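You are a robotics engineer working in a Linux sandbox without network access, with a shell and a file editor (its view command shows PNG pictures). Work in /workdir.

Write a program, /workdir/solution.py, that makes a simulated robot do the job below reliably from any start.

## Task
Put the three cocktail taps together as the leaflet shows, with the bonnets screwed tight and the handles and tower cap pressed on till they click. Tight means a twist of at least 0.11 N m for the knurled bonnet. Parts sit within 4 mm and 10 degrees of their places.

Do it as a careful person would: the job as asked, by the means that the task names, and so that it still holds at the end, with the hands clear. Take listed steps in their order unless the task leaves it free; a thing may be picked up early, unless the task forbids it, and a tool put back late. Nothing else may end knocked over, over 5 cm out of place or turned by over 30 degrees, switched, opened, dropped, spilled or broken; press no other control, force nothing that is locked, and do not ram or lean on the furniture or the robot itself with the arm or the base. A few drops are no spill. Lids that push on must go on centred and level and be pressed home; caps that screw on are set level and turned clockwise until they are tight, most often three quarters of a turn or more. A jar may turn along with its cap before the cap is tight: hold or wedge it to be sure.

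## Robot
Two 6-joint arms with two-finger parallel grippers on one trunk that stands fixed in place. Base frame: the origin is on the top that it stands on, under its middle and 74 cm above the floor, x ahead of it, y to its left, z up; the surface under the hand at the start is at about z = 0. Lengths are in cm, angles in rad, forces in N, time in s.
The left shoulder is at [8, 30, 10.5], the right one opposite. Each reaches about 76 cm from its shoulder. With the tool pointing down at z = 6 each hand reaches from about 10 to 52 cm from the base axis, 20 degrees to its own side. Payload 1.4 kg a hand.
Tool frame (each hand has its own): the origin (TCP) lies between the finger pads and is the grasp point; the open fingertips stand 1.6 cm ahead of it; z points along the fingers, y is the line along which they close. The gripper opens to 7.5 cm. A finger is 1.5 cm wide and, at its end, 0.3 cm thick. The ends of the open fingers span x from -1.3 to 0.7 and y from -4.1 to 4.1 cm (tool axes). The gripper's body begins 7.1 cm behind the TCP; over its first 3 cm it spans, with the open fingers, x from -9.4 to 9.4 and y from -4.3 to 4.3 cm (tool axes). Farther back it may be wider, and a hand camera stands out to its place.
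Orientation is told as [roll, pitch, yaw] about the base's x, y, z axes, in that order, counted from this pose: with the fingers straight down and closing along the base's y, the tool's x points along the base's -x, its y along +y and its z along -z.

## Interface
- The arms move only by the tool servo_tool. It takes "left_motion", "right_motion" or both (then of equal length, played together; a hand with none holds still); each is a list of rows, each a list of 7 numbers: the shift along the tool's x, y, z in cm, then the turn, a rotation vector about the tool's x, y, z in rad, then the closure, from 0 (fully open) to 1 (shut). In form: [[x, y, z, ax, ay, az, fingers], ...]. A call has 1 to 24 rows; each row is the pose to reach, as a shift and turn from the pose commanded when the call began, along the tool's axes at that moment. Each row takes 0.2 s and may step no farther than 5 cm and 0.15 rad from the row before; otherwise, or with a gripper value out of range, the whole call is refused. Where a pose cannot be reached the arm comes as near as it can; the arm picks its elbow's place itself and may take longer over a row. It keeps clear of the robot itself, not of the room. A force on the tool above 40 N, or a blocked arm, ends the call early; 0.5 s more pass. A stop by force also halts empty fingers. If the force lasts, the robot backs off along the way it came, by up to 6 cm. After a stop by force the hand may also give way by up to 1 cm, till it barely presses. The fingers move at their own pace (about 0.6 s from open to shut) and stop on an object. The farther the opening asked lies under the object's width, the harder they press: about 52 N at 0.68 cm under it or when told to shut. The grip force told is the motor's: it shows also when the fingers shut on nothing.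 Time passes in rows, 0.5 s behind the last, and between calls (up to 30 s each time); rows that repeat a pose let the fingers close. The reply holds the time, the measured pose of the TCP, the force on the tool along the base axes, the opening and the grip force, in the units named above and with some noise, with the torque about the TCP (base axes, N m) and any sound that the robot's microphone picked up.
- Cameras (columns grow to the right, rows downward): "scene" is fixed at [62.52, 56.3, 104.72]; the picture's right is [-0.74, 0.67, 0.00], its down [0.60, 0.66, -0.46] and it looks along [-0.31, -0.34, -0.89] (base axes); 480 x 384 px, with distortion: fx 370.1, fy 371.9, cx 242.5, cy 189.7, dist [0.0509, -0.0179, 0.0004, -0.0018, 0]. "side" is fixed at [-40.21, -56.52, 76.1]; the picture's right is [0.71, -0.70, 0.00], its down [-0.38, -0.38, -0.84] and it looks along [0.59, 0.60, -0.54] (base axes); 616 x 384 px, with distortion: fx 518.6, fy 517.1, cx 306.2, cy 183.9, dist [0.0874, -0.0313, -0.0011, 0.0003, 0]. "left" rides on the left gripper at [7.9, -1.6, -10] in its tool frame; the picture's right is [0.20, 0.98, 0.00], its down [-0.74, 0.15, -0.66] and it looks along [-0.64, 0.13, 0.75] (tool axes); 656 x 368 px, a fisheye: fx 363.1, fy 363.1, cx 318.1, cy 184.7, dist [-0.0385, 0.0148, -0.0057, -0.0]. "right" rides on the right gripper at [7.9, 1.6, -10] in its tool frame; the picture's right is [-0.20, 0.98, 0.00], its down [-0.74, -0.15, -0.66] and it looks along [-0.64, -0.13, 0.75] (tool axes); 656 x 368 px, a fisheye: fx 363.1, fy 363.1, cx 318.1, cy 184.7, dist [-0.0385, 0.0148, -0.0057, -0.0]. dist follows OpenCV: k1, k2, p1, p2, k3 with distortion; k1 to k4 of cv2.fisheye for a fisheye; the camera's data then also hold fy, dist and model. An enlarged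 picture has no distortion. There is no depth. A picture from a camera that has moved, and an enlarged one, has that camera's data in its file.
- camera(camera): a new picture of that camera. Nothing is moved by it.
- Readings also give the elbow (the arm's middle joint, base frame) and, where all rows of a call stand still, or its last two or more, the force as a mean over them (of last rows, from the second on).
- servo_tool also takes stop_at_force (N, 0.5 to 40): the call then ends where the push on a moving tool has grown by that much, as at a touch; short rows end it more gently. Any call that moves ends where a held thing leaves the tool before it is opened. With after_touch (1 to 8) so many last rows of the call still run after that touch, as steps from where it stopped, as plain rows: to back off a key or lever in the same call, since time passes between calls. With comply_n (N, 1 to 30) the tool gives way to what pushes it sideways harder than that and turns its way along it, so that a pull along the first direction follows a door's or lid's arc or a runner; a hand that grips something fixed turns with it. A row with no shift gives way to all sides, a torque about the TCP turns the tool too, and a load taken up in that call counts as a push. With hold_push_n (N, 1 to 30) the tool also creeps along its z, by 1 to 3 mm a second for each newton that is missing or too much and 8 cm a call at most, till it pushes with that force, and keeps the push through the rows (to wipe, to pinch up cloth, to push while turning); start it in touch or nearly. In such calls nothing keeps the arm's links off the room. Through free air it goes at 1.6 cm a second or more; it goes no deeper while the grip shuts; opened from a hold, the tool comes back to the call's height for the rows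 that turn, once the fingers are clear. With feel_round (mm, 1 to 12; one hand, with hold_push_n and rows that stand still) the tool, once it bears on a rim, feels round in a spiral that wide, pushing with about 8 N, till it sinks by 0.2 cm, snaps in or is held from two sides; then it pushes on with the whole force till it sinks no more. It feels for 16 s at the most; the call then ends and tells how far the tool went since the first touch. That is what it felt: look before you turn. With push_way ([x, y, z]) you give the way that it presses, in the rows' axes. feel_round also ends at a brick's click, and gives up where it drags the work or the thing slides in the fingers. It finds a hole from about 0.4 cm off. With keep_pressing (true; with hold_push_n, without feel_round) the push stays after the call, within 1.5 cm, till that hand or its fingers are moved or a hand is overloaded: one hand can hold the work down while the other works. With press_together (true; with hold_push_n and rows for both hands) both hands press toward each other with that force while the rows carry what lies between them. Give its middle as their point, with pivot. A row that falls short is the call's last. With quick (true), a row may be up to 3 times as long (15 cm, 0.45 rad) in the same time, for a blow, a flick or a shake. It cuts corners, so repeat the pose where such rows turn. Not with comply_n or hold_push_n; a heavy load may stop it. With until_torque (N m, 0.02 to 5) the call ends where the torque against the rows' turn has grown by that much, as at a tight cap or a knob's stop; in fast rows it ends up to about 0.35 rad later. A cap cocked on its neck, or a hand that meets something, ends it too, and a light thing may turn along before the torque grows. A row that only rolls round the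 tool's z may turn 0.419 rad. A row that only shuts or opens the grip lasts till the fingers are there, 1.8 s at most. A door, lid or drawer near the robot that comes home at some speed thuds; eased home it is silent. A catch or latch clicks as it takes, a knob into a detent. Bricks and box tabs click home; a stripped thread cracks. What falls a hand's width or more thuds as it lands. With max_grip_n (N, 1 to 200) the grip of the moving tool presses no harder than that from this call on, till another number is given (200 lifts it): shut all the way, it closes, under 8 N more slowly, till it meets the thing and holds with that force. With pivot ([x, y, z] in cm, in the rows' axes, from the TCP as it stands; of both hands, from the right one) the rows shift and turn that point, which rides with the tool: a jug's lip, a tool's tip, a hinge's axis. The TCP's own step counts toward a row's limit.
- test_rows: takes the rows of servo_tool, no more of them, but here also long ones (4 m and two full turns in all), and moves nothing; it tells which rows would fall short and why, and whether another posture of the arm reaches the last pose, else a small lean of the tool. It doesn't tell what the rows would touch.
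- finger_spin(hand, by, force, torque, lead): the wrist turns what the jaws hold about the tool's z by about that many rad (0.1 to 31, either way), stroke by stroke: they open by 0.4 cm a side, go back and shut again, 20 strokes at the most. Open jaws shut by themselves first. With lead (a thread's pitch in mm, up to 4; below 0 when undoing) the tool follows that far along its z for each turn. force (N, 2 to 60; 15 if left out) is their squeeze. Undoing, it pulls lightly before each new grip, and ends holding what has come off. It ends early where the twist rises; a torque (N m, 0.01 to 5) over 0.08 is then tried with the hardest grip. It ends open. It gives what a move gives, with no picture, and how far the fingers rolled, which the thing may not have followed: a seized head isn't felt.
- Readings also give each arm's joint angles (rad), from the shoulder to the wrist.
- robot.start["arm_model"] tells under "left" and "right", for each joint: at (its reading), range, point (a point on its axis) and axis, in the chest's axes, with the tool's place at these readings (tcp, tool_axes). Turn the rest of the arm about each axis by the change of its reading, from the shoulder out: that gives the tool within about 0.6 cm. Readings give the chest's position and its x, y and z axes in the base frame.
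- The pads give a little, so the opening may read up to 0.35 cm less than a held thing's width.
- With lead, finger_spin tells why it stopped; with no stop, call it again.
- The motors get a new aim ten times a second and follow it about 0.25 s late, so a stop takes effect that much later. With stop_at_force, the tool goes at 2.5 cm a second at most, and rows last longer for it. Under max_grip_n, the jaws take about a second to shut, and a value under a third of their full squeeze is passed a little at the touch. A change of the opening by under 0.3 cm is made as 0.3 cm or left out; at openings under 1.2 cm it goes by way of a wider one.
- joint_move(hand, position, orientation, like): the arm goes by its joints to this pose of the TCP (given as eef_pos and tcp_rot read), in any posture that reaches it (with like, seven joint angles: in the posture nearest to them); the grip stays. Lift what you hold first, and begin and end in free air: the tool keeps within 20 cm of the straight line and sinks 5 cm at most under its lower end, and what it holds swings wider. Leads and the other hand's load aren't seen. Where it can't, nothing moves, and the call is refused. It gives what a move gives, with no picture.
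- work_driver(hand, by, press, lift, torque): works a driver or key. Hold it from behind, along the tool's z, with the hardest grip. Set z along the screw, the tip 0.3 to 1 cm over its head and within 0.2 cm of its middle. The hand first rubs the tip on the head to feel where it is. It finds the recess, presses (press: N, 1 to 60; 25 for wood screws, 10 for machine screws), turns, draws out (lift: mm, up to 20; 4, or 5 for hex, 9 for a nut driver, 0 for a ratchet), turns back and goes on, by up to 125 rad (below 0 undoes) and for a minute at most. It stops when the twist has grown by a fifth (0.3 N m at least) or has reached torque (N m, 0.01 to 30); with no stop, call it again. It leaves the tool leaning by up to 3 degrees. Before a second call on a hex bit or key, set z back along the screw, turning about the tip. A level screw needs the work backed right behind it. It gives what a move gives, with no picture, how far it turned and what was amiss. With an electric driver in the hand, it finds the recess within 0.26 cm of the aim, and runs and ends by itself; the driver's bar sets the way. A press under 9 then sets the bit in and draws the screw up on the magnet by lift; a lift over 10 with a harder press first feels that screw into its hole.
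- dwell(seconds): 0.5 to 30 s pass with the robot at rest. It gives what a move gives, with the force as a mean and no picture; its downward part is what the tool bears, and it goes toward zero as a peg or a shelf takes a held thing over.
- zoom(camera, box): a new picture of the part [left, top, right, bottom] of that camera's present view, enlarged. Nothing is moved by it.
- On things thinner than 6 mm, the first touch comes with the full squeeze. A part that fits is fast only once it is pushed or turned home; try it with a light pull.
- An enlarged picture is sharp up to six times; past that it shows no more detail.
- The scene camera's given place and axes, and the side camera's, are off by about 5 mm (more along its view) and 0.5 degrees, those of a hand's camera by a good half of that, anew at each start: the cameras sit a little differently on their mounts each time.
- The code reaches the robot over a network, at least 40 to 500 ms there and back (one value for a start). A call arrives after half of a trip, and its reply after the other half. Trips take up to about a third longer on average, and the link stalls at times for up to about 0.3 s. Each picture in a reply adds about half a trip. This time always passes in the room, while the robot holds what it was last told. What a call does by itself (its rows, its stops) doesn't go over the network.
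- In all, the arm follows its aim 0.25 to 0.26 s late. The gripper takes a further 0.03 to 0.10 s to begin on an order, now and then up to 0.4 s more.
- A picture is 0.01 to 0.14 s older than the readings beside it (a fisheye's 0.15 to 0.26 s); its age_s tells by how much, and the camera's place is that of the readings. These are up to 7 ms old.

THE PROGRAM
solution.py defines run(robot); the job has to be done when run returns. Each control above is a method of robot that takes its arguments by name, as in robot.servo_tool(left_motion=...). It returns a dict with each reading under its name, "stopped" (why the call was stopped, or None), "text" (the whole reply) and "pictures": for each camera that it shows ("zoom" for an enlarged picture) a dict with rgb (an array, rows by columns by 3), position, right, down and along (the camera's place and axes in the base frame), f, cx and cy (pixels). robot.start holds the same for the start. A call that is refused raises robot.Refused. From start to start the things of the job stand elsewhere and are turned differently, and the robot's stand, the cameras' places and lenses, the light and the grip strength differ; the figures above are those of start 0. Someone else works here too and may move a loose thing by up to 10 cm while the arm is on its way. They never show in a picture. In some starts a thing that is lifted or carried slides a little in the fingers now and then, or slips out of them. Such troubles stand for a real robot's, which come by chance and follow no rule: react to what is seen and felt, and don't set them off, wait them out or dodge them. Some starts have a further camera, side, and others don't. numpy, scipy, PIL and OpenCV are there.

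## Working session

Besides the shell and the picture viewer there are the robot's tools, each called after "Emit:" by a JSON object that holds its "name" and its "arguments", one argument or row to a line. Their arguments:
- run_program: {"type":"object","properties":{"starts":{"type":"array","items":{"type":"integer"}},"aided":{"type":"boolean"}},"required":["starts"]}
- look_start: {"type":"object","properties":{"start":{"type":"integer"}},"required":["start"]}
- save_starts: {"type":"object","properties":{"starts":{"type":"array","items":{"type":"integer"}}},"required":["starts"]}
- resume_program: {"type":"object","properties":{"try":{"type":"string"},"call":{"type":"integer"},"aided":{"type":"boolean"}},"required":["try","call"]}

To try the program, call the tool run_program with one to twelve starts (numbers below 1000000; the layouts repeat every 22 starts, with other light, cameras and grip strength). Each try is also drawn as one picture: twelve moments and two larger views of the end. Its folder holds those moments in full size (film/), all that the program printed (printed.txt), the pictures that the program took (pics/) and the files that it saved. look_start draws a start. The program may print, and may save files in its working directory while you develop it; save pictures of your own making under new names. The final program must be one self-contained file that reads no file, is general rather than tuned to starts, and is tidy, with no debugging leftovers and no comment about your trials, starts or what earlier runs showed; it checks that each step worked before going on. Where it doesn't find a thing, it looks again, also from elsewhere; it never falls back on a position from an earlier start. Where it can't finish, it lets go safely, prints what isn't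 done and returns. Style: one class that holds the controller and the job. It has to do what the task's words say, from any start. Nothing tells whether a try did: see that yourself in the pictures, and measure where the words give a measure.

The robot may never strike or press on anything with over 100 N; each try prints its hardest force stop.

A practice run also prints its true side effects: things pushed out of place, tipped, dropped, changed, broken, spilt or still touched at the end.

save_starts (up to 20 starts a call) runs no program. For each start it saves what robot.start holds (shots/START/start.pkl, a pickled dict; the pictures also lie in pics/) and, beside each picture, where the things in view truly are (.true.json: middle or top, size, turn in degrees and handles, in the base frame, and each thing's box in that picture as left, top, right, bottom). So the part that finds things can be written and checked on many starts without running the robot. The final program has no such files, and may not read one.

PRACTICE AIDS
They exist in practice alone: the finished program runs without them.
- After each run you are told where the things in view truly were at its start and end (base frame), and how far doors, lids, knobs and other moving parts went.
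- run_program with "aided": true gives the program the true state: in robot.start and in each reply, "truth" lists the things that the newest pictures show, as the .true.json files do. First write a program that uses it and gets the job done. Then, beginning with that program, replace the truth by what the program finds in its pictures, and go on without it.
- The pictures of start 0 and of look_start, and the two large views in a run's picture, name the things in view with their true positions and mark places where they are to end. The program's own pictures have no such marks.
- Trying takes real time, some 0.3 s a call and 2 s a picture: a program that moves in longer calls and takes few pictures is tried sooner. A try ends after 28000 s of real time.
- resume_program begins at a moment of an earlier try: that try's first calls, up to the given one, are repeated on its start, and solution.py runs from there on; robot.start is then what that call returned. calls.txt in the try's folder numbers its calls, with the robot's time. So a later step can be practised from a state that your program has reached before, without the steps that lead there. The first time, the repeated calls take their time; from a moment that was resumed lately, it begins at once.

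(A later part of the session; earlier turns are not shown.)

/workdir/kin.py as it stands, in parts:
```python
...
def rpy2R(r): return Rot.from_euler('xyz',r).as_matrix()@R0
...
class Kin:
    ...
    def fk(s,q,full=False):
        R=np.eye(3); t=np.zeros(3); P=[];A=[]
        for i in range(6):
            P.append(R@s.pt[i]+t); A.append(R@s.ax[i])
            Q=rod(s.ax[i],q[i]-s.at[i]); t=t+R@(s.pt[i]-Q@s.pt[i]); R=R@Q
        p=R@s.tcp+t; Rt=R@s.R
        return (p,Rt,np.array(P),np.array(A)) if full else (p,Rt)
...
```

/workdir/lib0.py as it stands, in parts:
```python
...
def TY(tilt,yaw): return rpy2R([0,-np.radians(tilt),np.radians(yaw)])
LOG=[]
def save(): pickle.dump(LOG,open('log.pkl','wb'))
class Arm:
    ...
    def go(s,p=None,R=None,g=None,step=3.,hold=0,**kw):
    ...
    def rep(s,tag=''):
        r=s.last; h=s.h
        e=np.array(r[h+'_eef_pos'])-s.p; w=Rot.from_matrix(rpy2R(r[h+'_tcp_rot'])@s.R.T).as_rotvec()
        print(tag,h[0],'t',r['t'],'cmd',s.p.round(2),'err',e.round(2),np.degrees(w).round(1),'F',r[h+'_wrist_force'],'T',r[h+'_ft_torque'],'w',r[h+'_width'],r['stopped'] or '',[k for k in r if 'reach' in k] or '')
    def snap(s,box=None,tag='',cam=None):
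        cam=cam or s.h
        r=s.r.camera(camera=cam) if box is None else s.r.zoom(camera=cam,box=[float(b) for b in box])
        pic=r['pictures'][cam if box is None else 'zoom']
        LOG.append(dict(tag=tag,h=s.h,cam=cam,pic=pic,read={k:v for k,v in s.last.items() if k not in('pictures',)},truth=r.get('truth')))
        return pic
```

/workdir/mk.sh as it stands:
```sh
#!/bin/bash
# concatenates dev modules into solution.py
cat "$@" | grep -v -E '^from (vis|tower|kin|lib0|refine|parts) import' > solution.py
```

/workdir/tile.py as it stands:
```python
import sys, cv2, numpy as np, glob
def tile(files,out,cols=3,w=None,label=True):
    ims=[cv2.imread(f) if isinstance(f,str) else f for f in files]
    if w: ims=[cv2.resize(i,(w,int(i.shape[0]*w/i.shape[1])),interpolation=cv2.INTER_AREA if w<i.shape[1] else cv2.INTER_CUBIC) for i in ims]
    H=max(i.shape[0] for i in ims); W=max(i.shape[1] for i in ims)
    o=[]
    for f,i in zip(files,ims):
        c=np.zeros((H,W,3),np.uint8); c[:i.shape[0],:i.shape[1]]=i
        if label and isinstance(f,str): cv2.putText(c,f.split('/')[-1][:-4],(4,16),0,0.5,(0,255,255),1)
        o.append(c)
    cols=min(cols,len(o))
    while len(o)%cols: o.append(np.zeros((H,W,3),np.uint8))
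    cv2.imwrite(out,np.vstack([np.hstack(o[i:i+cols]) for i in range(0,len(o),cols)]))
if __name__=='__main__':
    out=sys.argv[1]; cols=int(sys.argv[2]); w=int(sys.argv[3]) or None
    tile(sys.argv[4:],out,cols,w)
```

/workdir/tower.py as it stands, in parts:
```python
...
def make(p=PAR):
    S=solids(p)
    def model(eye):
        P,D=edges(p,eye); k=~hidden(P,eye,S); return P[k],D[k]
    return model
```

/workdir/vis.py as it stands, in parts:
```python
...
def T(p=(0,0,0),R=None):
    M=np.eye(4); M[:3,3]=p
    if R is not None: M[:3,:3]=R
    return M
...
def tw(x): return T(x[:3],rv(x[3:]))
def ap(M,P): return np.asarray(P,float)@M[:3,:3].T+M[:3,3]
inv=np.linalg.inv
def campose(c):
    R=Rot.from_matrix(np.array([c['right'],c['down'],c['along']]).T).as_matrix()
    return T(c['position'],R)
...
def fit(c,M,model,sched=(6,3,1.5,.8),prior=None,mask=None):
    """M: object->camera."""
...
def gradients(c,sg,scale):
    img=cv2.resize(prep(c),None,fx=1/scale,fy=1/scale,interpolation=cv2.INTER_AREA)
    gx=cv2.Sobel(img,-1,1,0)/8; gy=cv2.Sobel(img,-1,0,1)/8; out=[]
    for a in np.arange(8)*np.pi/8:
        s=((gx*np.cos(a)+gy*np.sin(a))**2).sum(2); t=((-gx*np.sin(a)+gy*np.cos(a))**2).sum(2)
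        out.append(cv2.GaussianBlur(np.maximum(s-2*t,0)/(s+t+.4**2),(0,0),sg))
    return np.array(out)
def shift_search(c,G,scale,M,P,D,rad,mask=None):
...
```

```bash
cd /workdir; cat > t3.py <<'E'
import pickle,sys
from tower import *
model=make()
for s,W in ((6,T((39.1,10.83,0))),(3,T((39.55,10.8,0)))):
    L=pickle.load(open(f'runs/007_start{s}/log.pkl','rb')); out=[]
    for e in L[1:]:
        c=e['pic']; C=campose(c); M0=inv(C)@W
        G=gradients(c,1.,3); best=(-1e9,)
        P,D=model(inv(M0)[:3,3])
        for roll in np.radians([-6,-3,0,3,6]):
            M=tw([0,0,0,0,0,roll])@M0
            sc,d=shift_search(c,G,3,M,P,D,25)
            if sc>best[0]: best=(sc,M,d)
        M=tw([0,0,0,-best[2][1]/c['f'],best[2][0]/c['f'],0])@best[1]
        M,q,n=fit(c,M,model,(8,6,4,3,2,1.5,1,.8,.8))
        h=e['h']; out.append(dict(h=h,C=C,M=M,q=np.array(e['read'][h+'_joint angles'])[[0,1,3,4,5,6]],Q=q,n=n,read=e['read']))
    print([(round(o['Q'],2),o['n']) for o in out][::4],min(o['Q'] for o in out))
    pickle.dump((L[0]['start'],W,out),open(f't3_{s}.pkl','wb'))
E
python3 t3.py | sed 's/np.float64//g'
cat > t4.py <<'E'
import pickle
from vis import *
from kin import *
np.set_printoptions(suppress=True,linewidth=170,precision=2)
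def grav(k,q):
    p,R,P,A=k.fk(q,True)
    coms=[(1,(P[1]+P[2])/2,1.3),(2,(P[2]+P[3])/2,1.),(3,P[4],.4),(4,P[5],.35),(5,p+R@[-3.5,0,-9],.7)]
    return np.array([sum(A[i]@np.cross((c-P[i])/100,[0,0,-9.8*m]) for j,c,m in coms if j>=i) for i in range(6)])
for s in (6,3):
    st,W0,out=pickle.load(open(f't3_{s}.pkl','rb'))
    for h in('left','right'):
        k=Kin(st,h); O=[o for o in out if o['h']==h and o['Q']>.65]
        for i,o in enumerate(O): o['g']=grav(k,o['q']); o['F']=T(*k.fk(o['q'])); o['dir']=np.sign(o['q']-O[i-1]['q'])
        for name,use in (('off',0),('off+sag',1),('off+sag+dir',2),('off+sag+gain',3)):
            def err(x):
                r=[]
                for o in O:
                    dq=x[:6]+(use>0)*x[6:12]*o['g']+(use==2)*x[12:18]*o['dir']+(use==3)*x[12:18]*(o['q']-k.at)
                    C=T(*k.fk(o['q']+dq))@inv(o['F'])@o['C']@tw(x[18:24])
                    E=inv(C)@T((x[24],x[25],0))@W0@tw([0,0,0,0,0,x[26]])@inv(o['M'])
                    r.append(np.r_[ap(E,[0,0,15])-[0,0,15],np.degrees(Rot.from_matrix(E[:3,:3]).as_rotvec())])
                return np.array(r)
            pr=np.r_[[.05]*6,[.01,.003,.003,.01,.01,.01],[.02]*6,[.3]*3,[.006]*3,.5,.5,.005]
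            r=least_squares(lambda x:np.r_[(err(x)/[.03,.03,.05,.12,.12,.12]).ravel(),x/pr],np.zeros(27),loss='soft_l1',x_scale=pr)
            x=r.x; print(s,h,name,len(O),'rms',err(x).std(0).round(3),'off',np.degrees(x[:6]),'sag',np.degrees(x[6:12]),'3rd',np.degrees(x[12:18]) if use>1 else '','cam',x[18:21],np.degrees(x[21:24]),'tw',x[24:])
E
python3 t4.py
```

```text
[((0.72), 604), ((0.67), 681), ((0.69), 667), ((0.7), 602), ((0.71), 622), ((0.75), 656), ((0.76), 606), ((0.79), 580), ((0.75), 602), ((0.72), 584), ((0.76), 576), ((0.79), 598), ((0.79), 582)] 0.6342110961960026
[((0.78), 607), ((0.72), 683), ((0.73), 667), ((0.75), 603), ((0.76), 623), ((0.79), 663), ((0.69), 615), ((0.79), 593), ((0.76), 613), ((0.79), 596), ((0.79), 578), ((0.8), 602), ((0.81), 578)] 0.6696307138800784
6 left off 24 rms [0.03 0.03 0.21 0.12 0.17 0.08] off [-0.05  0.36  0.75  0.22  0.18 -0.81] sag [ 0. -0. -0. -0.  0. -0.] 3rd  cam [-0.1   0.19 -0.05] [-0.48  0.28  0.34] tw [ 0.4  -0.41  0.  ]
6 left off+sag 24 rms [0.03 0.03 0.21 0.12 0.16 0.08] off [-0.02  0.48  0.66  0.38  0.18 -0.79] sag [ 0.   -0.01 -0.04  0.14  0.66  0.03] 3rd  cam [-0.1   0.11  0.02] [-0.61  0.28  0.33] tw [ 0.39 -0.42  0.  ]
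6 left off+sag+dir 24 rms [0.03 0.03 0.22 0.12 0.14 0.09] off [-0.05  0.48  1.2   0.41  0.18 -0.84] sag [ 0.    0.   -0.15  0.02  0.28  0.01] 3rd [-0.05 -0.01  0.01 -0.02 -0.07 -0.1 ] cam [-0.09  0.12  0.  ] [-0.57  0.26  0.3 ] tw [ 0.42 -0.42  0.  ]
6 left off+sag+gain 24 rms [0.03 0.03 0.21 0.12 0.14 0.08] off [-0.18  0.26  0.6   0.31  0.18 -0.83] sag [ 0.    0.02 -0.02  0.11  0.08  0.  ] 3rd [ 0.18 -0.05  0.19  0.39 -0.07 -0.04] cam [-0.08  0.15  0.01] [-0.51  0.28  0.31] tw [ 0.39 -0.38  0.  ]
6 right off 26 rms [0.06 0.04 0.07 0.08 0.1  0.1 ] off [-0.15  0.45  0.2  -0.16  0.93 -4.53] sag [ 0.  0.  0.  0. -0. -0.] 3rd  cam [ 0.14  0.07 -0.07] [-0.3  -0.15 -0.28] tw [ 0.49 -0.61  0.  ]
6 right off+sag 26 rms [0.06 0.04 0.06 0.04 0.1  0.09] off [ 0.08 -0.14 -0.7  -0.17  1.1  -4.33] sag [ 0.    0.06  0.15  0.38 -0.11  0.05] 3rd  cam [ 0.11 -0.04  0.04] [-0.16 -0.15 -0.26] tw [ 0.37 -0.71  0.  ]
6 right off+sag+dir 26 rms [0.05 0.04 0.06 0.05 0.09 0.06] off [ 0.11  0.01 -0.62  0.    1.12 -4.32] sag [0.   0.05 0.13 0.24 0.2  0.04] 3rd [-0.1   0.03  0.02 -0.   -0.06 -0.  ] cam [ 0.1  -0.04 -0.03] [-0.3  -0.13 -0.23] tw [ 0.34 -0.74  0.  ]
6 right off+sag+gain 26 rms [0.06 0.04 0.05 0.05 0.1  0.09] off [ 0.27 -0.79 -0.68 -0.34  1.07 -4.31] sag [ 0.    0.17  0.11  0.58 -0.02  0.04] 3rd [-0.17 -0.69  0.25  0.57  0.04 -0.02] cam [ 0.11 -0.04  0.03] [-0.16 -0.18 -0.3 ] tw [ 0.39 -0.65  0.  ]
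3 left off 26 rms [0.06 0.05 0.33 0.19 0.18 0.13] off [-0.93  0.5   0.5   1.5  -1.42 -0.27] sag [ 0. -0.  0. -0.  0. -0.] 3rd  cam [ 0.57 -0.02 -0.55] [-0.34  0.06 -0.03] tw [-0.26 -0.12  0.  ]
3 left off+sag 26 rms [0.06 0.05 0.33 0.2  0.17 0.13] off [-0.91  0.54  0.35  1.77 -1.4  -0.24] sag [-0.    0.   -0.01 -0.05  0.62  0.05] 3rd  cam [ 0.57 -0.07 -0.51] [-0.44  0.04 -0.05] tw [-0.29 -0.11  0.  ]
3 left off+sag+dir 26 rms [0.06 0.05 0.33 0.2  0.15 0.14] off [-0.86  0.52  1.1   1.92 -1.38 -0.21] sag [-0.    0.02 -0.16 -0.3   0.29  0.04] 3rd [-0.01 -0.02  0.01 -0.03 -0.04 -0.06] cam [ 0.57 -0.06 -0.5 ] [-0.39  0.04 -0.05] tw [-0.26 -0.14  0.  ]
3 left off+sag+gain 26 rms [0.06 0.05 0.33 0.21 0.13 0.13] off [-0.91  0.3   0.4   1.36 -1.4  -0.23] sag [ 0.    0.03  0.03 -0.07 -0.02 -0.01] 3rd [ 0.01 -0.07  0.21  0.49  0.06 -0.27] cam [ 0.58  0.02 -0.54] [-0.19  0.08 -0.02] tw [-0.23 -0.13  0.  ]
3 right off 26 rms [0.06 0.05 0.07 0.09 0.11 0.08] off [-0.47  0.86 -0.69 -1.72  0.25  0.69] sag [-0.  0. -0.  0.  0.  0.] 3rd  cam [0.1  0.11 0.01] [-0.33  0.06  0.03] tw [1.26 0.01 0.  ]
3 right off+sag 26 rms [0.05 0.05 0.05 0.06 0.1  0.07] off [-0.22  0.23 -1.45 -1.8   0.43  0.86] sag [-0.    0.07  0.15  0.29 -0.36  0.03] 3rd  cam [0.03 0.04 0.08] [-0.13  0.05  0.05] tw [ 1.15 -0.09  0.  ]
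3 right off+sag+dir 26 rms [0.04 0.04 0.05 0.06 0.09 0.07] off [-0.2   0.44 -1.51 -1.76  0.44  0.87] sag [ 0.    0.05  0.16  0.13 -0.1   0.02] 3rd [-0.09  0.06  0.06  0.02 -0.04 -0.04] cam [0.02 0.07 0.02] [-0.18  0.05  0.06] tw [ 1.17 -0.06  0.  ]
3 right off+sag+gain 26 rms [0.05 0.04 0.05 0.06 0.1  0.07] off [-0.38 -0.12 -1.23 -1.74  0.34  0.82] sag [ 0.    0.13  0.06  0.31 -0.06  0.02] 3rd [ 0.11 -0.34  0.32  0.23  0.29 -0.02] cam [0.01 0.02 0.13] [-0.13 -0.    0.01] tw [ 1.21 -0.06  0.  ]
```

```bash
cd /workdir; cat > t4.py <<'E'
import pickle
from vis import *
from kin import *
np.set_printoptions(suppress=True,linewidth=190,precision=2)
def grav(k,q):
    p,R,P,A=k.fk(q,True)
    coms=[(1,(P[1]+P[2])/2,1.3),(2,(P[2]+P[3])/2,1.),(3,P[4],.4),(4,P[5],.35),(5,p+R@[-3.5,0,-9],.7)]
    return np.array([sum(A[i]@np.cross((c-P[i])/100,[0,0,-9.8*m]) for j,c,m in coms if j>=i) for i in range(6)])
for s in (6,3):
    st,W0,out=pickle.load(open(f't3_{s}.pkl','rb'))
    for h in('left','right'):
        k=Kin(st,h); O=[o for o in out if o['h']==h and o['Q']>.65]
        for i,o in enumerate(O): o['g']=grav(k,o['q']); o['F']=T(*k.fk(o['q'])); o['dir']=np.sign(o['q']-O[i-1]['q'])
        for name,use in (('off+sag',1),('off+sag+dir',2)):
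            def err(x):
                r=[]
                for o in O:
                    dq=x[:6]+(use>0)*x[6:12]*o['g']+(use==2)*x[12:18]*o['dir']+(use==3)*x[12:18]*(o['q']-k.at)
                    C=T(*k.fk(o['q']+dq))@inv(o['F'])@o['C']@tw(x[18:24])
                    E=inv(C)@W0@tw(x[24:])@inv(o['M'])
                    r.append(np.r_[ap(E,[0,0,15])-[0,0,15],np.degrees(Rot.from_matrix(E[:3,:3]).as_rotvec())])
                return np.array(r)
            pr=np.r_[[.05]*6,[.01,.003,.003,.01,.01,.01],[.02]*6,[.3]*3,[.006]*3,1,1,1,.01,.01,.005]
            r=least_squares(lambda x:np.r_[(err(x)/[.03,.03,.05,.12,.12,.12]).ravel(),x/pr],np.zeros(30),loss='soft_l1',x_scale=pr)
            x=r.x; print(s,h,name,len(O),'mad',(np.median(np.abs(err(x)),0)*1.48).round(3),'off',np.degrees(x[:6]),'sag',np.degrees(x[6:12]),'3rd',np.degrees(x[12:18]) if use>1 else '','cam',x[18:21],np.degrees(x[21:24]),'tw',x[24:27],np.degrees(x[27:]))
        if s==3:
          for o,e in zip(O,err(x)): print(e,round(o['Q'],2),o['n'],o['q'],o['g'])
E
python3 t4.py
```

```text
6 left off+sag 24 mad [0.02 0.02 0.07 0.07 0.14 0.05] off [-0.02  0.72  0.34  0.68  0.08 -0.67] sag [-0.    0.   -0.    0.09  1.05  0.01] 3rd  cam [-0.13  0.19  0.06] [-0.25  0.21  0.26] tw [ 0.03 -0.4  -0.34] [0.21 0.74 0.02]
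6 left off+sag+dir 24 mad [0.02 0.02 0.06 0.06 0.14 0.07] off [-0.05  0.76  0.5   0.79  0.09 -0.72] sag [-0.    0.   -0.06 -0.04  0.61  0.  ] 3rd [-0.05 -0.    0.01 -0.01 -0.06 -0.09] cam [-0.12  0.22  0.01] [-0.23  0.21  0.25] tw [ 0.07 -0.39 -0.23] [0.19 0.68 0.02]
6 right off+sag 26 mad [0.07 0.01 0.08 0.04 0.1  0.1 ] off [-0.11 -0.12 -0.16 -0.41  0.79 -4.14] sag [-0.    0.06  0.12  0.46  0.2   0.02] 3rd  cam [0.1  0.02 0.04] [-0.03 -0.07 -0.15] tw [ 0.11 -0.73 -0.35] [0.01 0.61 0.04]
6 right off+sag+dir 26 mad [0.04 0.02 0.07 0.03 0.07 0.08] off [-0.07  0.07 -0.11 -0.17  0.78 -4.11] sag [-0.    0.05  0.1   0.29  0.54  0.01] 3rd [-0.11  0.03  0.01 -0.02 -0.07 -0.02] cam [ 0.1   0.02 -0.03] [-0.15 -0.07 -0.14] tw [ 0.06 -0.77 -0.38] [-0.04  0.65  0.03]
3 left off+sag 26 mad [0.04 0.03 0.07 0.12 0.13 0.07] off [-0.9   0.84 -0.24  2.5  -1.56 -0.03] sag [ 0.   -0.    0.01 -0.25  1.05  0.05] 3rd  cam [ 0.51  0.04 -0.54] [-0.15 -0.14 -0.26] tw [-0.79 -0.24 -0.1 ] [-0.09  0.79  0.02]
3 left off+sag+dir 26 mad [0.03 0.03 0.07 0.13 0.09 0.08] off [-0.89  0.9  -0.18  2.68 -1.54 -0.04] sag [ 0.   -0.   -0.04 -0.42  0.61  0.04] 3rd [-0.02 -0.01  0.01 -0.01 -0.03 -0.07] cam [ 0.52  0.07 -0.56] [-0.09 -0.12 -0.23] tw [-0.75 -0.24  0.02] [-0.09  0.74  0.02]
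[-0.   -0.04  0.01 -0.03 -0.19 -0.08] 0.78 607 [ 0.8  -0.49  1.69  1.45  1.71 -0.02] [ 0.    1.06  4.83  0.88 -0.08  0.01]
[ 0.06 -0.15 -0.81 -0.51 -0.26  0.05] 0.7 631 [ 1.12 -0.23  1.44  1.48  1.9   0.94] [ 0.    2.95  4.81  0.84 -0.15 -0.01]
[ 0.01 -0.02  0.05  0.21 -0.09  0.08] 0.72 667 [ 1.04 -0.34  1.61  1.44  1.73  0.3 ] [ 0.    2.24  4.93  0.81 -0.08  0.  ]
[ 0.    0.03  0.05  0.06  0.07 -0.06] 0.75 611 [ 0.41 -0.46  1.69  1.37  1.42 -0.14] [ 0.    1.44  4.98  0.96  0.08 -0.  ]
[ 0.02 -0.01  0.01  0.03 -0.03 -0.06] 0.72 683 [ 0.87 -0.46  1.65  1.48  1.75  0.33] [ 0.    1.25  4.78  0.86 -0.08  0.  ]
[-0.02 -0.02  0.03 -0.    0.02  0.01] 0.8 584 [ 0.42 -0.48  1.69  1.37  1.31 -0.42] [0.   1.29 4.96 0.97 0.12 0.  ]
[-0.01  0.02  0.07  0.16  0.05 -0.07] 0.77 620 [ 0.81 -0.3   1.49  1.48  1.72  0.27] [ 0.    2.38  4.78  0.86 -0.07  0.  ]
[ 0.03 -0.03 -0.01  0.04  0.03 -0.04] 0.78 656 [ 0.63 -0.55  1.72  1.4   1.5  -0.09] [ 0.    0.7   4.87  0.99  0.03 -0.  ]
[-0.   -0.01  0.03  0.13 -0.04  0.04] 0.73 667 [ 0.99 -0.47  1.68  1.44  1.87  0.54] [ 0.    1.25  4.87  0.88 -0.14 -0.  ]
[-0.03 -0.   -0.02  0.02 -0.04  0.02] 0.76 610 [ 0.45 -0.52  1.72  1.38  1.26 -0.33] [ 0.    0.97  4.92  0.96  0.15 -0.  ]
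[-0.01  0.01 -0.04 -0.09 -0.   -0.01] 0.74 654 [ 0.49 -0.57  1.71  1.48  1.42 -0.04] [ 0.    0.35  4.69  0.93  0.08 -0.01]
[ 0.02 -0.    0.05  0.12 -0.11 -0.06] 0.77 684 [ 0.98 -0.61  1.76  1.43  1.9   0.46] [ 0.    0.19  4.78  0.98 -0.16  0.  ]
[ 0.01 -0.02 -0.   -0.06 -0.01 -0.04] 0.75 603 [ 0.51 -0.43  1.61  1.49  1.48 -0.25] [0.   1.41 4.74 0.85 0.04 0.  ]
[0.01 0.03 0.05 0.17 0.   0.02] 0.79 651 [ 1.09 -0.36  1.54  1.48  1.87  0.65] [ 0.    1.95  4.77  0.87 -0.14 -0.  ]
[-0.02  0.01  0.09  0.17 -0.02  0.07] 0.76 598 [ 0.95 -0.27  1.53  1.44  1.79  0.56] [ 0.    2.81  4.92  0.82 -0.1  -0.  ]
[-0.06  0.02 -0.93 -0.16 -0.34 -0.2 ] 0.7 676 [ 1.18 -0.28  1.55  1.37  1.95  0.93] [ 0.    2.81  5.03  0.9  -0.17 -0.01]
[-0.05  0.05  0.    0.08 -0.04  0.1 ] 0.76 623 [ 0.79 -0.41  1.59  1.43  1.67  0.41] [ 0.    1.65  4.84  0.93 -0.03 -0.01]
[ 0.    0.01  0.02 -0.01  0.11  0.01] 0.8 584 [ 0.36 -0.62  1.76  1.43  1.31 -0.56] [0.   0.1  4.76 1.   0.11 0.01]
[ 0.01  0.01 -0.02 -0.06  0.18 -0.17] 0.79 611 [ 0.4  -0.51  1.65  1.47  1.29 -0.37] [ 0.    0.81  4.71  0.93  0.13 -0.  ]
[ 0.01  0.04  0.14  0.17  0.04 -0.04] 0.81 626 [ 1.03 -0.15  1.42  1.47  1.89  0.74] [ 0.    3.71  4.89  0.76 -0.15 -0.  ]
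[ 0.06 -0.03 -0.04 -0.03  0.   -0.02] 0.79 663 [ 0.59 -0.62  1.75  1.4   1.45 -0.2 ] [0.   0.12 4.8  1.05 0.05 0.  ]
[-0.03 -0.01  0.06 -0.04  0.09 -0.01] 0.78 578 [ 0.23 -0.46  1.65  1.45  1.29 -0.5 ] [0.   1.25 4.81 0.89 0.13 0.  ]
[-0.04  0.03 -0.95 -0.21  0.11  0.25] 0.67 670 [ 0.79 -0.58  1.74  1.44  1.8   0.29] [ 0.    0.37  4.78  0.96 -0.11  0.  ]
[ 0.01  0.04 -0.05 -0.05  0.09  0.09] 0.78 582 [ 0.2  -0.51  1.68  1.45  1.3  -0.48] [0.   0.84 4.78 0.93 0.13 0.  ]
[ 0.08 -0.02 -0.63 -0.34 -0.21 -0.04] 0.69 615 [ 0.9  -0.22  1.49  1.49  1.91  0.88] [ 0.    3.11  4.87  0.74 -0.16 -0.01]
[-0.24 -0.   -0.84 -0.31  0.26  0.55] 0.67 652 [ 1.15 -0.41  1.65  1.49  2.06  0.82] [ 0.    1.58  4.81  0.76 -0.24  0.  ]
3 right off+sag 26 mad [0.05 0.03 0.06 0.07 0.07 0.08] off [-0.35  0.23 -0.52 -2.35  0.08  1.15] sag [0.   0.07 0.11 0.47 0.14 0.  ] 3rd  cam [0.02 0.05 0.15] [0.03 0.13 0.13] tw [ 0.81 -0.07 -0.69] [-0.11  0.78  0.04]
3 right off+sag+dir 26 mad [0.04 0.02 0.04 0.05 0.07 0.07] off [-0.33  0.46 -0.6  -2.17  0.07  1.16] sag [-0.    0.06  0.11  0.28  0.34 -0.  ] 3rd [-0.09  0.05  0.05  0.   -0.05 -0.05] cam [0.01 0.09 0.08] [-0.01  0.12  0.14] tw [ 0.78 -0.07 -0.68] [-0.14  0.82  0.04]
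[-0.08  0.04 -0.01 -0.01 -0.19  0.1 ] 0.81 570 [ 0.85 -0.2   1.38  1.36  1.45 -0.23] [0.   3.32 4.93 1.04 0.06 0.  ]
[ 0.03  0.01 -0.02  0.03  0.06 -0.03] 0.8 578 [ 0.8  -0.21  1.49  1.3   1.38 -0.3 ] [0.   3.44 5.13 0.98 0.09 0.  ]
[-0.   -0.    0.11  0.03  0.01  0.01] 0.79 593 [ 0.98 -0.16  1.46  1.37  1.54  0.09] [ 0.    3.74  5.05  0.86  0.02 -0.  ]
[ 0.02 -0.03 -0.01  0.05  0.15 -0.06] 0.78 620 [ 1.18 -0.05  1.29  1.47  1.77  0.38] [ 0.    4.44  4.85  0.81 -0.09  0.  ]
[ 0.03 -0.04  0.12  0.08  0.13  0.05] 0.78 573 [ 1.1  -0.09  1.41  1.22  1.55 -0.08] [0.   4.58 5.3  1.04 0.01 0.  ]
[-0.01  0.01  0.01 -0.03 -0.05  0.04] 0.76 615 [1.21 0.14 1.17 1.41 1.74 0.2 ] [ 0.    6.15  5.01  0.78 -0.09  0.  ]
[-0.04  0.04  0.01 -0.04 -0.06  0.07] 0.76 613 [1.11 0.17 1.11 1.44 1.7  0.29] [ 0.    6.32  4.94  0.77 -0.06 -0.  ]
[-0.03  0.03  0.01 -0.02 -0.03  0.06] 0.81 647 [ 0.88 -0.54  1.78  1.14  1.41 -0.15] [ 0.    1.17  5.29  1.23  0.07 -0.  ]
[-0.03 -0.    0.01 -0.06 -0.11  0.06] 0.8 585 [ 1.02 -0.06  1.21  1.45  1.56  0.24] [ 0.    4.3   4.76  0.96  0.02 -0.01]
[-0.07  0.01  0.07  0.01  0.03 -0.  ] 0.73 590 [ 1.07 -0.07  1.36  1.41  1.56 -0.1 ] [ 0.    4.42  5.    0.82 -0.    0.  ]
[-0.01  0.02 -0.02  0.05  0.03 -0.1 ] 0.79 596 [ 1.07 -0.22  1.45  1.36  1.77  0.39] [ 0.    3.28  5.    0.98 -0.09 -0.  ]
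[-0.03 -0.04 -0.03 -0.07  0.   -0.04] 0.82 594 [ 0.83 -0.4   1.63  1.36  1.41 -0.2 ] [ 0.    1.84  4.98  0.97  0.08 -0.  ]
[ 0.01 -0.   -0.03  0.03  0.09 -0.05] 0.8 578 [ 0.76 -0.27  1.45  1.41  1.4  -0.34] [0.   2.69 4.86 0.98 0.08 0.  ]
[ 0.    0.02 -0.09  0.01 -0.04 -0.07] 0.71 570 [ 0.83 -0.12  1.36  1.39  1.62 -0.07] [ 0.    4.05  4.97  0.91 -0.03  0.  ]
[ 0.03 -0.01  0.04  0.04  0.01  0.03] 0.79 578 [ 0.81 -0.31  1.64  1.11  1.4  -0.12] [ 0.    2.98  5.44  1.16  0.08 -0.  ]
[ 0.06 -0.06  0.05  0.   -0.    0.15] 0.79 638 [ 1.11 -0.27  1.62  1.16  1.69  0.22] [ 0.    3.23  5.39  1.07 -0.05 -0.  ]
[-0.01 -0.01  0.    0.    0.    0.07] 0.77 614 [1.19 0.12 1.05 1.48 1.65 0.18] [ 0.    5.68  4.75  0.9  -0.03 -0.  ]
[-0.01 -0.02  0.07  0.03  0.09 -0.03] 0.78 581 [1.1  0.05 1.16 1.41 1.58 0.02] [ 0.    5.28  4.9   0.94 -0.   -0.  ]
[ 0.02  0.02 -0.05  0.02 -0.01 -0.16] 0.8 602 [1.31 0.39 0.77 1.47 1.88 0.97] [ 0.    7.83  4.76  0.92 -0.13 -0.02]
[-0.03 -0.   -0.06 -0.07 -0.11  0.05] 0.8 585 [ 0.85 -0.41  1.52  1.35  1.49 -0.01] [ 0.    1.68  4.84  1.14  0.04 -0.  ]
[ 0.    0.01  0.08 -0.06 -0.09 -0.01] 0.8 593 [1.17 0.38 0.89 1.41 1.86 0.41] [ 0.    7.89  4.95  0.84 -0.14  0.  ]
[ 0.05 -0.   -0.08 -0.    0.03 -0.06] 0.81 591 [ 1.   -0.23  1.33  1.46  1.54  0.12] [ 0.    2.82  4.66  1.02  0.02 -0.01]
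[-0.    0.   -0.02 -0.04 -0.07 -0.03] 0.81 578 [ 0.88 -0.31  1.66  1.11  1.5   0.07] [ 0.    2.98  5.46  1.15  0.04 -0.01]
[ 0.09  0.01 -0.08  0.04  0.11  0.02] 0.81 633 [ 1.16 -0.2   1.53  1.14  1.77  0.16] [ 0.    3.79  5.4   1.12 -0.09  0.  ]
[-0.02 -0.02  0.02  0.02  0.04 -0.02] 0.75 662 [ 1.19 -0.19  1.53  1.29  1.88  0.38] [ 0.    3.69  5.19  0.9  -0.15  0.  ]
[ 0.06 -0.02 -0.   -0.07 -0.02 -0.03] 0.73 616 [1.13 0.04 1.27 1.43 1.58 0.2 ] [ 0.    5.29  4.97  0.74  0.   -0.  ]
```

```bash
cd /workdir; cat >> lib0.py <<'E'
CAM={'left':np.array([7.9,-1.6,-10]),'right':np.array([7.9,1.6,-10])}
def fishbox(c,P,half):
    d=np.array(P,float)-c['position']; x,y,z=d@c['right'],d@c['down'],d@c['along']; r=np.hypot(x,y); t=np.arctan2(r,z); k=c['dist']
    td=t*(1+k[0]*t**2+k[1]*t**4+k[2]*t**6); u=c['cx']+c['f']*td*x/r; v=c['cy']+c['f']*td*y/r; h=c['f']*half/np.linalg.norm(d)
    return [max(0,u-h),max(0,v-h),min(656,u+h),min(368,v+h)]
def camof(a,h=None):
    h=h or a.h; st=a.r.start; c=st['pictures'][h]; R=rpy2R(a.last[h+'_tcp_rot']); Q=R@rpy2R(st[h+'_tcp_rot']).T
    return dict(c,position=np.array(a.last[h+'_eef_pos'])+R@CAM[h],right=Q@c['right'],down=Q@c['down'],along=Q@c['along'])
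def look(a,P,half,tag=''): return a.snap(fishbox(camof(a),P,half),tag)
def aim(a,P,dist,tilt,yaw,up=.25):
    R=TY(tilt,yaw); d=np.array([-.64+up*.74,.13*(1 if a.h=='left' else -1),.75+up*.66]); d/=np.linalg.norm(d)
    p=np.array(P)-R@(CAM[a.h]+dist*d); a.go(p,R,hold=2)
    if any('reach' in k for k in a.last): a.rep(); a.p=np.array(a.last[a.h+'_eef_pos']); a.R=rpy2R(a.last[a.h+'_tcp_rot'])
E
cat > p3.py <<'E'
def run(robot):
    L=Arm(robot,'left'); R=Arm(robot,'right')
    LOG.append(dict(start={k:v for k,v in robot.start.items() if k!='pictures'}))
    R.go([32,-30,16],TY(20,0))
    for t,y,d in((30,0,28),(10,30,28),(30,40,30),(0,-15,28),(30,-30,30)):
        aim(R,[40.6,-21.6,4],d,t,y,.5); look(R,[40.6,-21.6,4],15,'rack')
    aim(R,[35.4,-20.8,3],19,45,0,.3); look(R,[35.4,-20.8,3],4,'lever'); look(R,[40.6,-21.6,4],4.5,'badge')
    R.go([28,-22,14],TY(20,0))
    for t,y,d in((0,0,20),(30,0,18)):
        aim(R,[24.8,-26.9,.5],d,t,y); look(R,[24.8,-26.9,.5],3,'bush')
    R.go(R.p+[0,0,5]); aim(R,[17.1,-24.2,1],20,-15,30); look(R,[17.1,-24.2,1],3,'bonnet')
    L.go([36,33,15],TY(10,0))
    aim(L,[48.1,35.6,1.5],24,30,0); look(L,[48.1,35.6,1.5],5,'cap')
    for t,y in((0,0),(20,40),(20,10)):
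        aim(L,[37.2,42,1],28,t,y,.4); look(L,[37.2,42,1],15,'grate')
    look(L,[37.2-1.2,42-10,1],4,'grate')
    for t,y in((-20,30),(-10,60)):
        aim(L,[22.4,43.2,1],26,t,y,.3); look(L,[22.4,43.2,1],15,'tray')
    L.go([24,30,18],TY(10,0)); aim(L,[27,11,0],26,0,-50,.3); look(L,[27,11,0],15,'seat')
    save()
E
./mk.sh kin.py lib0.py p3.py
```

```text
(no output)
```

Emit:
{"name": "run_program", "arguments": {
  "starts": [6],
  "aided": true
}}

```text
start 6: the program ran to its end; ended at 38 s after 39 calls; force stops 1, the hardest at 52 N; side effects: none; picture: runs/008_start6/film.png
truly, at the start (base frame, cm): drip tray middle [22.4, 43.2, 1.1], turned -107.0 degrees; drip grate middle [37.2, 42.0, 1.6], turned -97.0 degrees; negroni badge middle [40.6, -21.6, 4.7], turned -99.0 degrees; valve lever middle [36.5, -13.9, 2.8], turned -99.0 degrees; nylon bush middle [29.1, -11.8, 0.5], turned -92.0 degrees; spritz badge middle [39.5, -28.5, 4.7], turned -99.0 degrees; valve lever middle [35.4, -20.8, 2.8], turned -99.0 degrees; nylon bush middle [12.0, -11.4, 0.5], turned -74.0 degrees; mojito badge middle [41.7, -14.7, 4.7], turned -99.0 degrees; valve lever middle [34.4, -27.7, 2.8], turned -99.0 degrees; nylon bush middle [24.8, -26.9, 0.5], turned -80.0 degrees; tower cap middle [48.1, 35.6, 1.5], turned -78.0 degrees; knurled bonnet middle [15.3, -6.5, 1.1], turned -101.0 degrees; tap handle middle [46.8, -15.5, 5.5], turned -99.0 degrees; knurled bonnet middle [17.1, -24.2, 1.1], turned -96.0 degrees; tap handle middle [45.7, -22.4, 5.5], turned -99.0 degrees
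truly, at the end (base frame, cm): drip tray middle [22.4, 43.2, 1.1], turned -107.0 degrees; drip grate middle [37.2, 42.0, 1.6], turned -97.0 degrees; negroni badge middle [40.6, -21.6, 4.7], turned -99.0 degrees; valve lever middle [36.5, -13.9, 2.8], turned -99.0 degrees; nylon bush middle [29.1, -11.8, 0.5], turned -92.0 degrees; spritz badge middle [39.5, -28.5, 4.7], turned -99.0 degrees; valve lever middle [35.4, -20.8, 2.8], turned -99.0 degrees; nylon bush middle [12.0, -11.4, 0.5], turned -74.0 degrees; mojito badge middle [41.7, -14.7, 4.7], turned -99.0 degrees; valve lever middle [34.4, -27.7, 2.8], turned -99.0 degrees; nylon bush middle [24.8, -26.9, 0.5], turned -80.0 degrees; tower cap middle [48.1, 35.6, 1.5], turned -78.0 degrees; knurled bonnet middle [15.3, -6.5, 1.1], turned -101.0 degrees; tap handle middle [46.8, -15.5, 5.5], turned -99.0 degrees; knurled bonnet middle [17.1, -24.2, 1.1], turned -96.0 degrees; tap handle middle [45.7, -22.4, 5.5], turned -99.0 degrees
 r t 8.6 cmd [ 42.14 -20.31  20.98] err [-3.02 -1.8  -0.37] [  2.4 -10.9  16.4] F [-4.1, -0.6, -3.3] T [0.02, -0.03, 0.02] w 7.5  ['right hand out of reach, approached as far as the arm can']
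 r t 17.4 cmd [ 21.76 -26.23   5.66] err [0.42 0.51 0.65] [ 0.9  6.2 -0.6] F [2.5, 0.6, 2.8] T [-0.03, 0.16, -0.11] w 7.5  ['right hand out of reach, approached as far as the arm can']
 l t 25.1 cmd [36.17 40.23 17.32] err [ 0.31 -0.3  -0.41] [-0.2 -2.   0.4] F [-2.9, -1.1, -2.3] T [-0.02, -0.03, 0.02] w 7.5  ['left hand out of reach, approached as far as the arm can']
 l t 31.1 cmd [25.21 42.93 14.64] err [ 1.8  -1.21  0.38] [  4.3 -11.9  -6.8] F [-2.0, -1.6, -1.2] T [-0.01, -0.02, 0.01] w 7.5  ['left hand out of reach, approached as far as the arm can']
```

```bash
cd /workdir; R=$(ls -d runs/* | tail -1); F=($R/pics/*zoom.png); python3 tile.py view/a.png 3 0 ${F[@]:0:9}; python3 tile.py view/b.png 3 0 ${F[@]:9:9}
```

```text
(no output)
```

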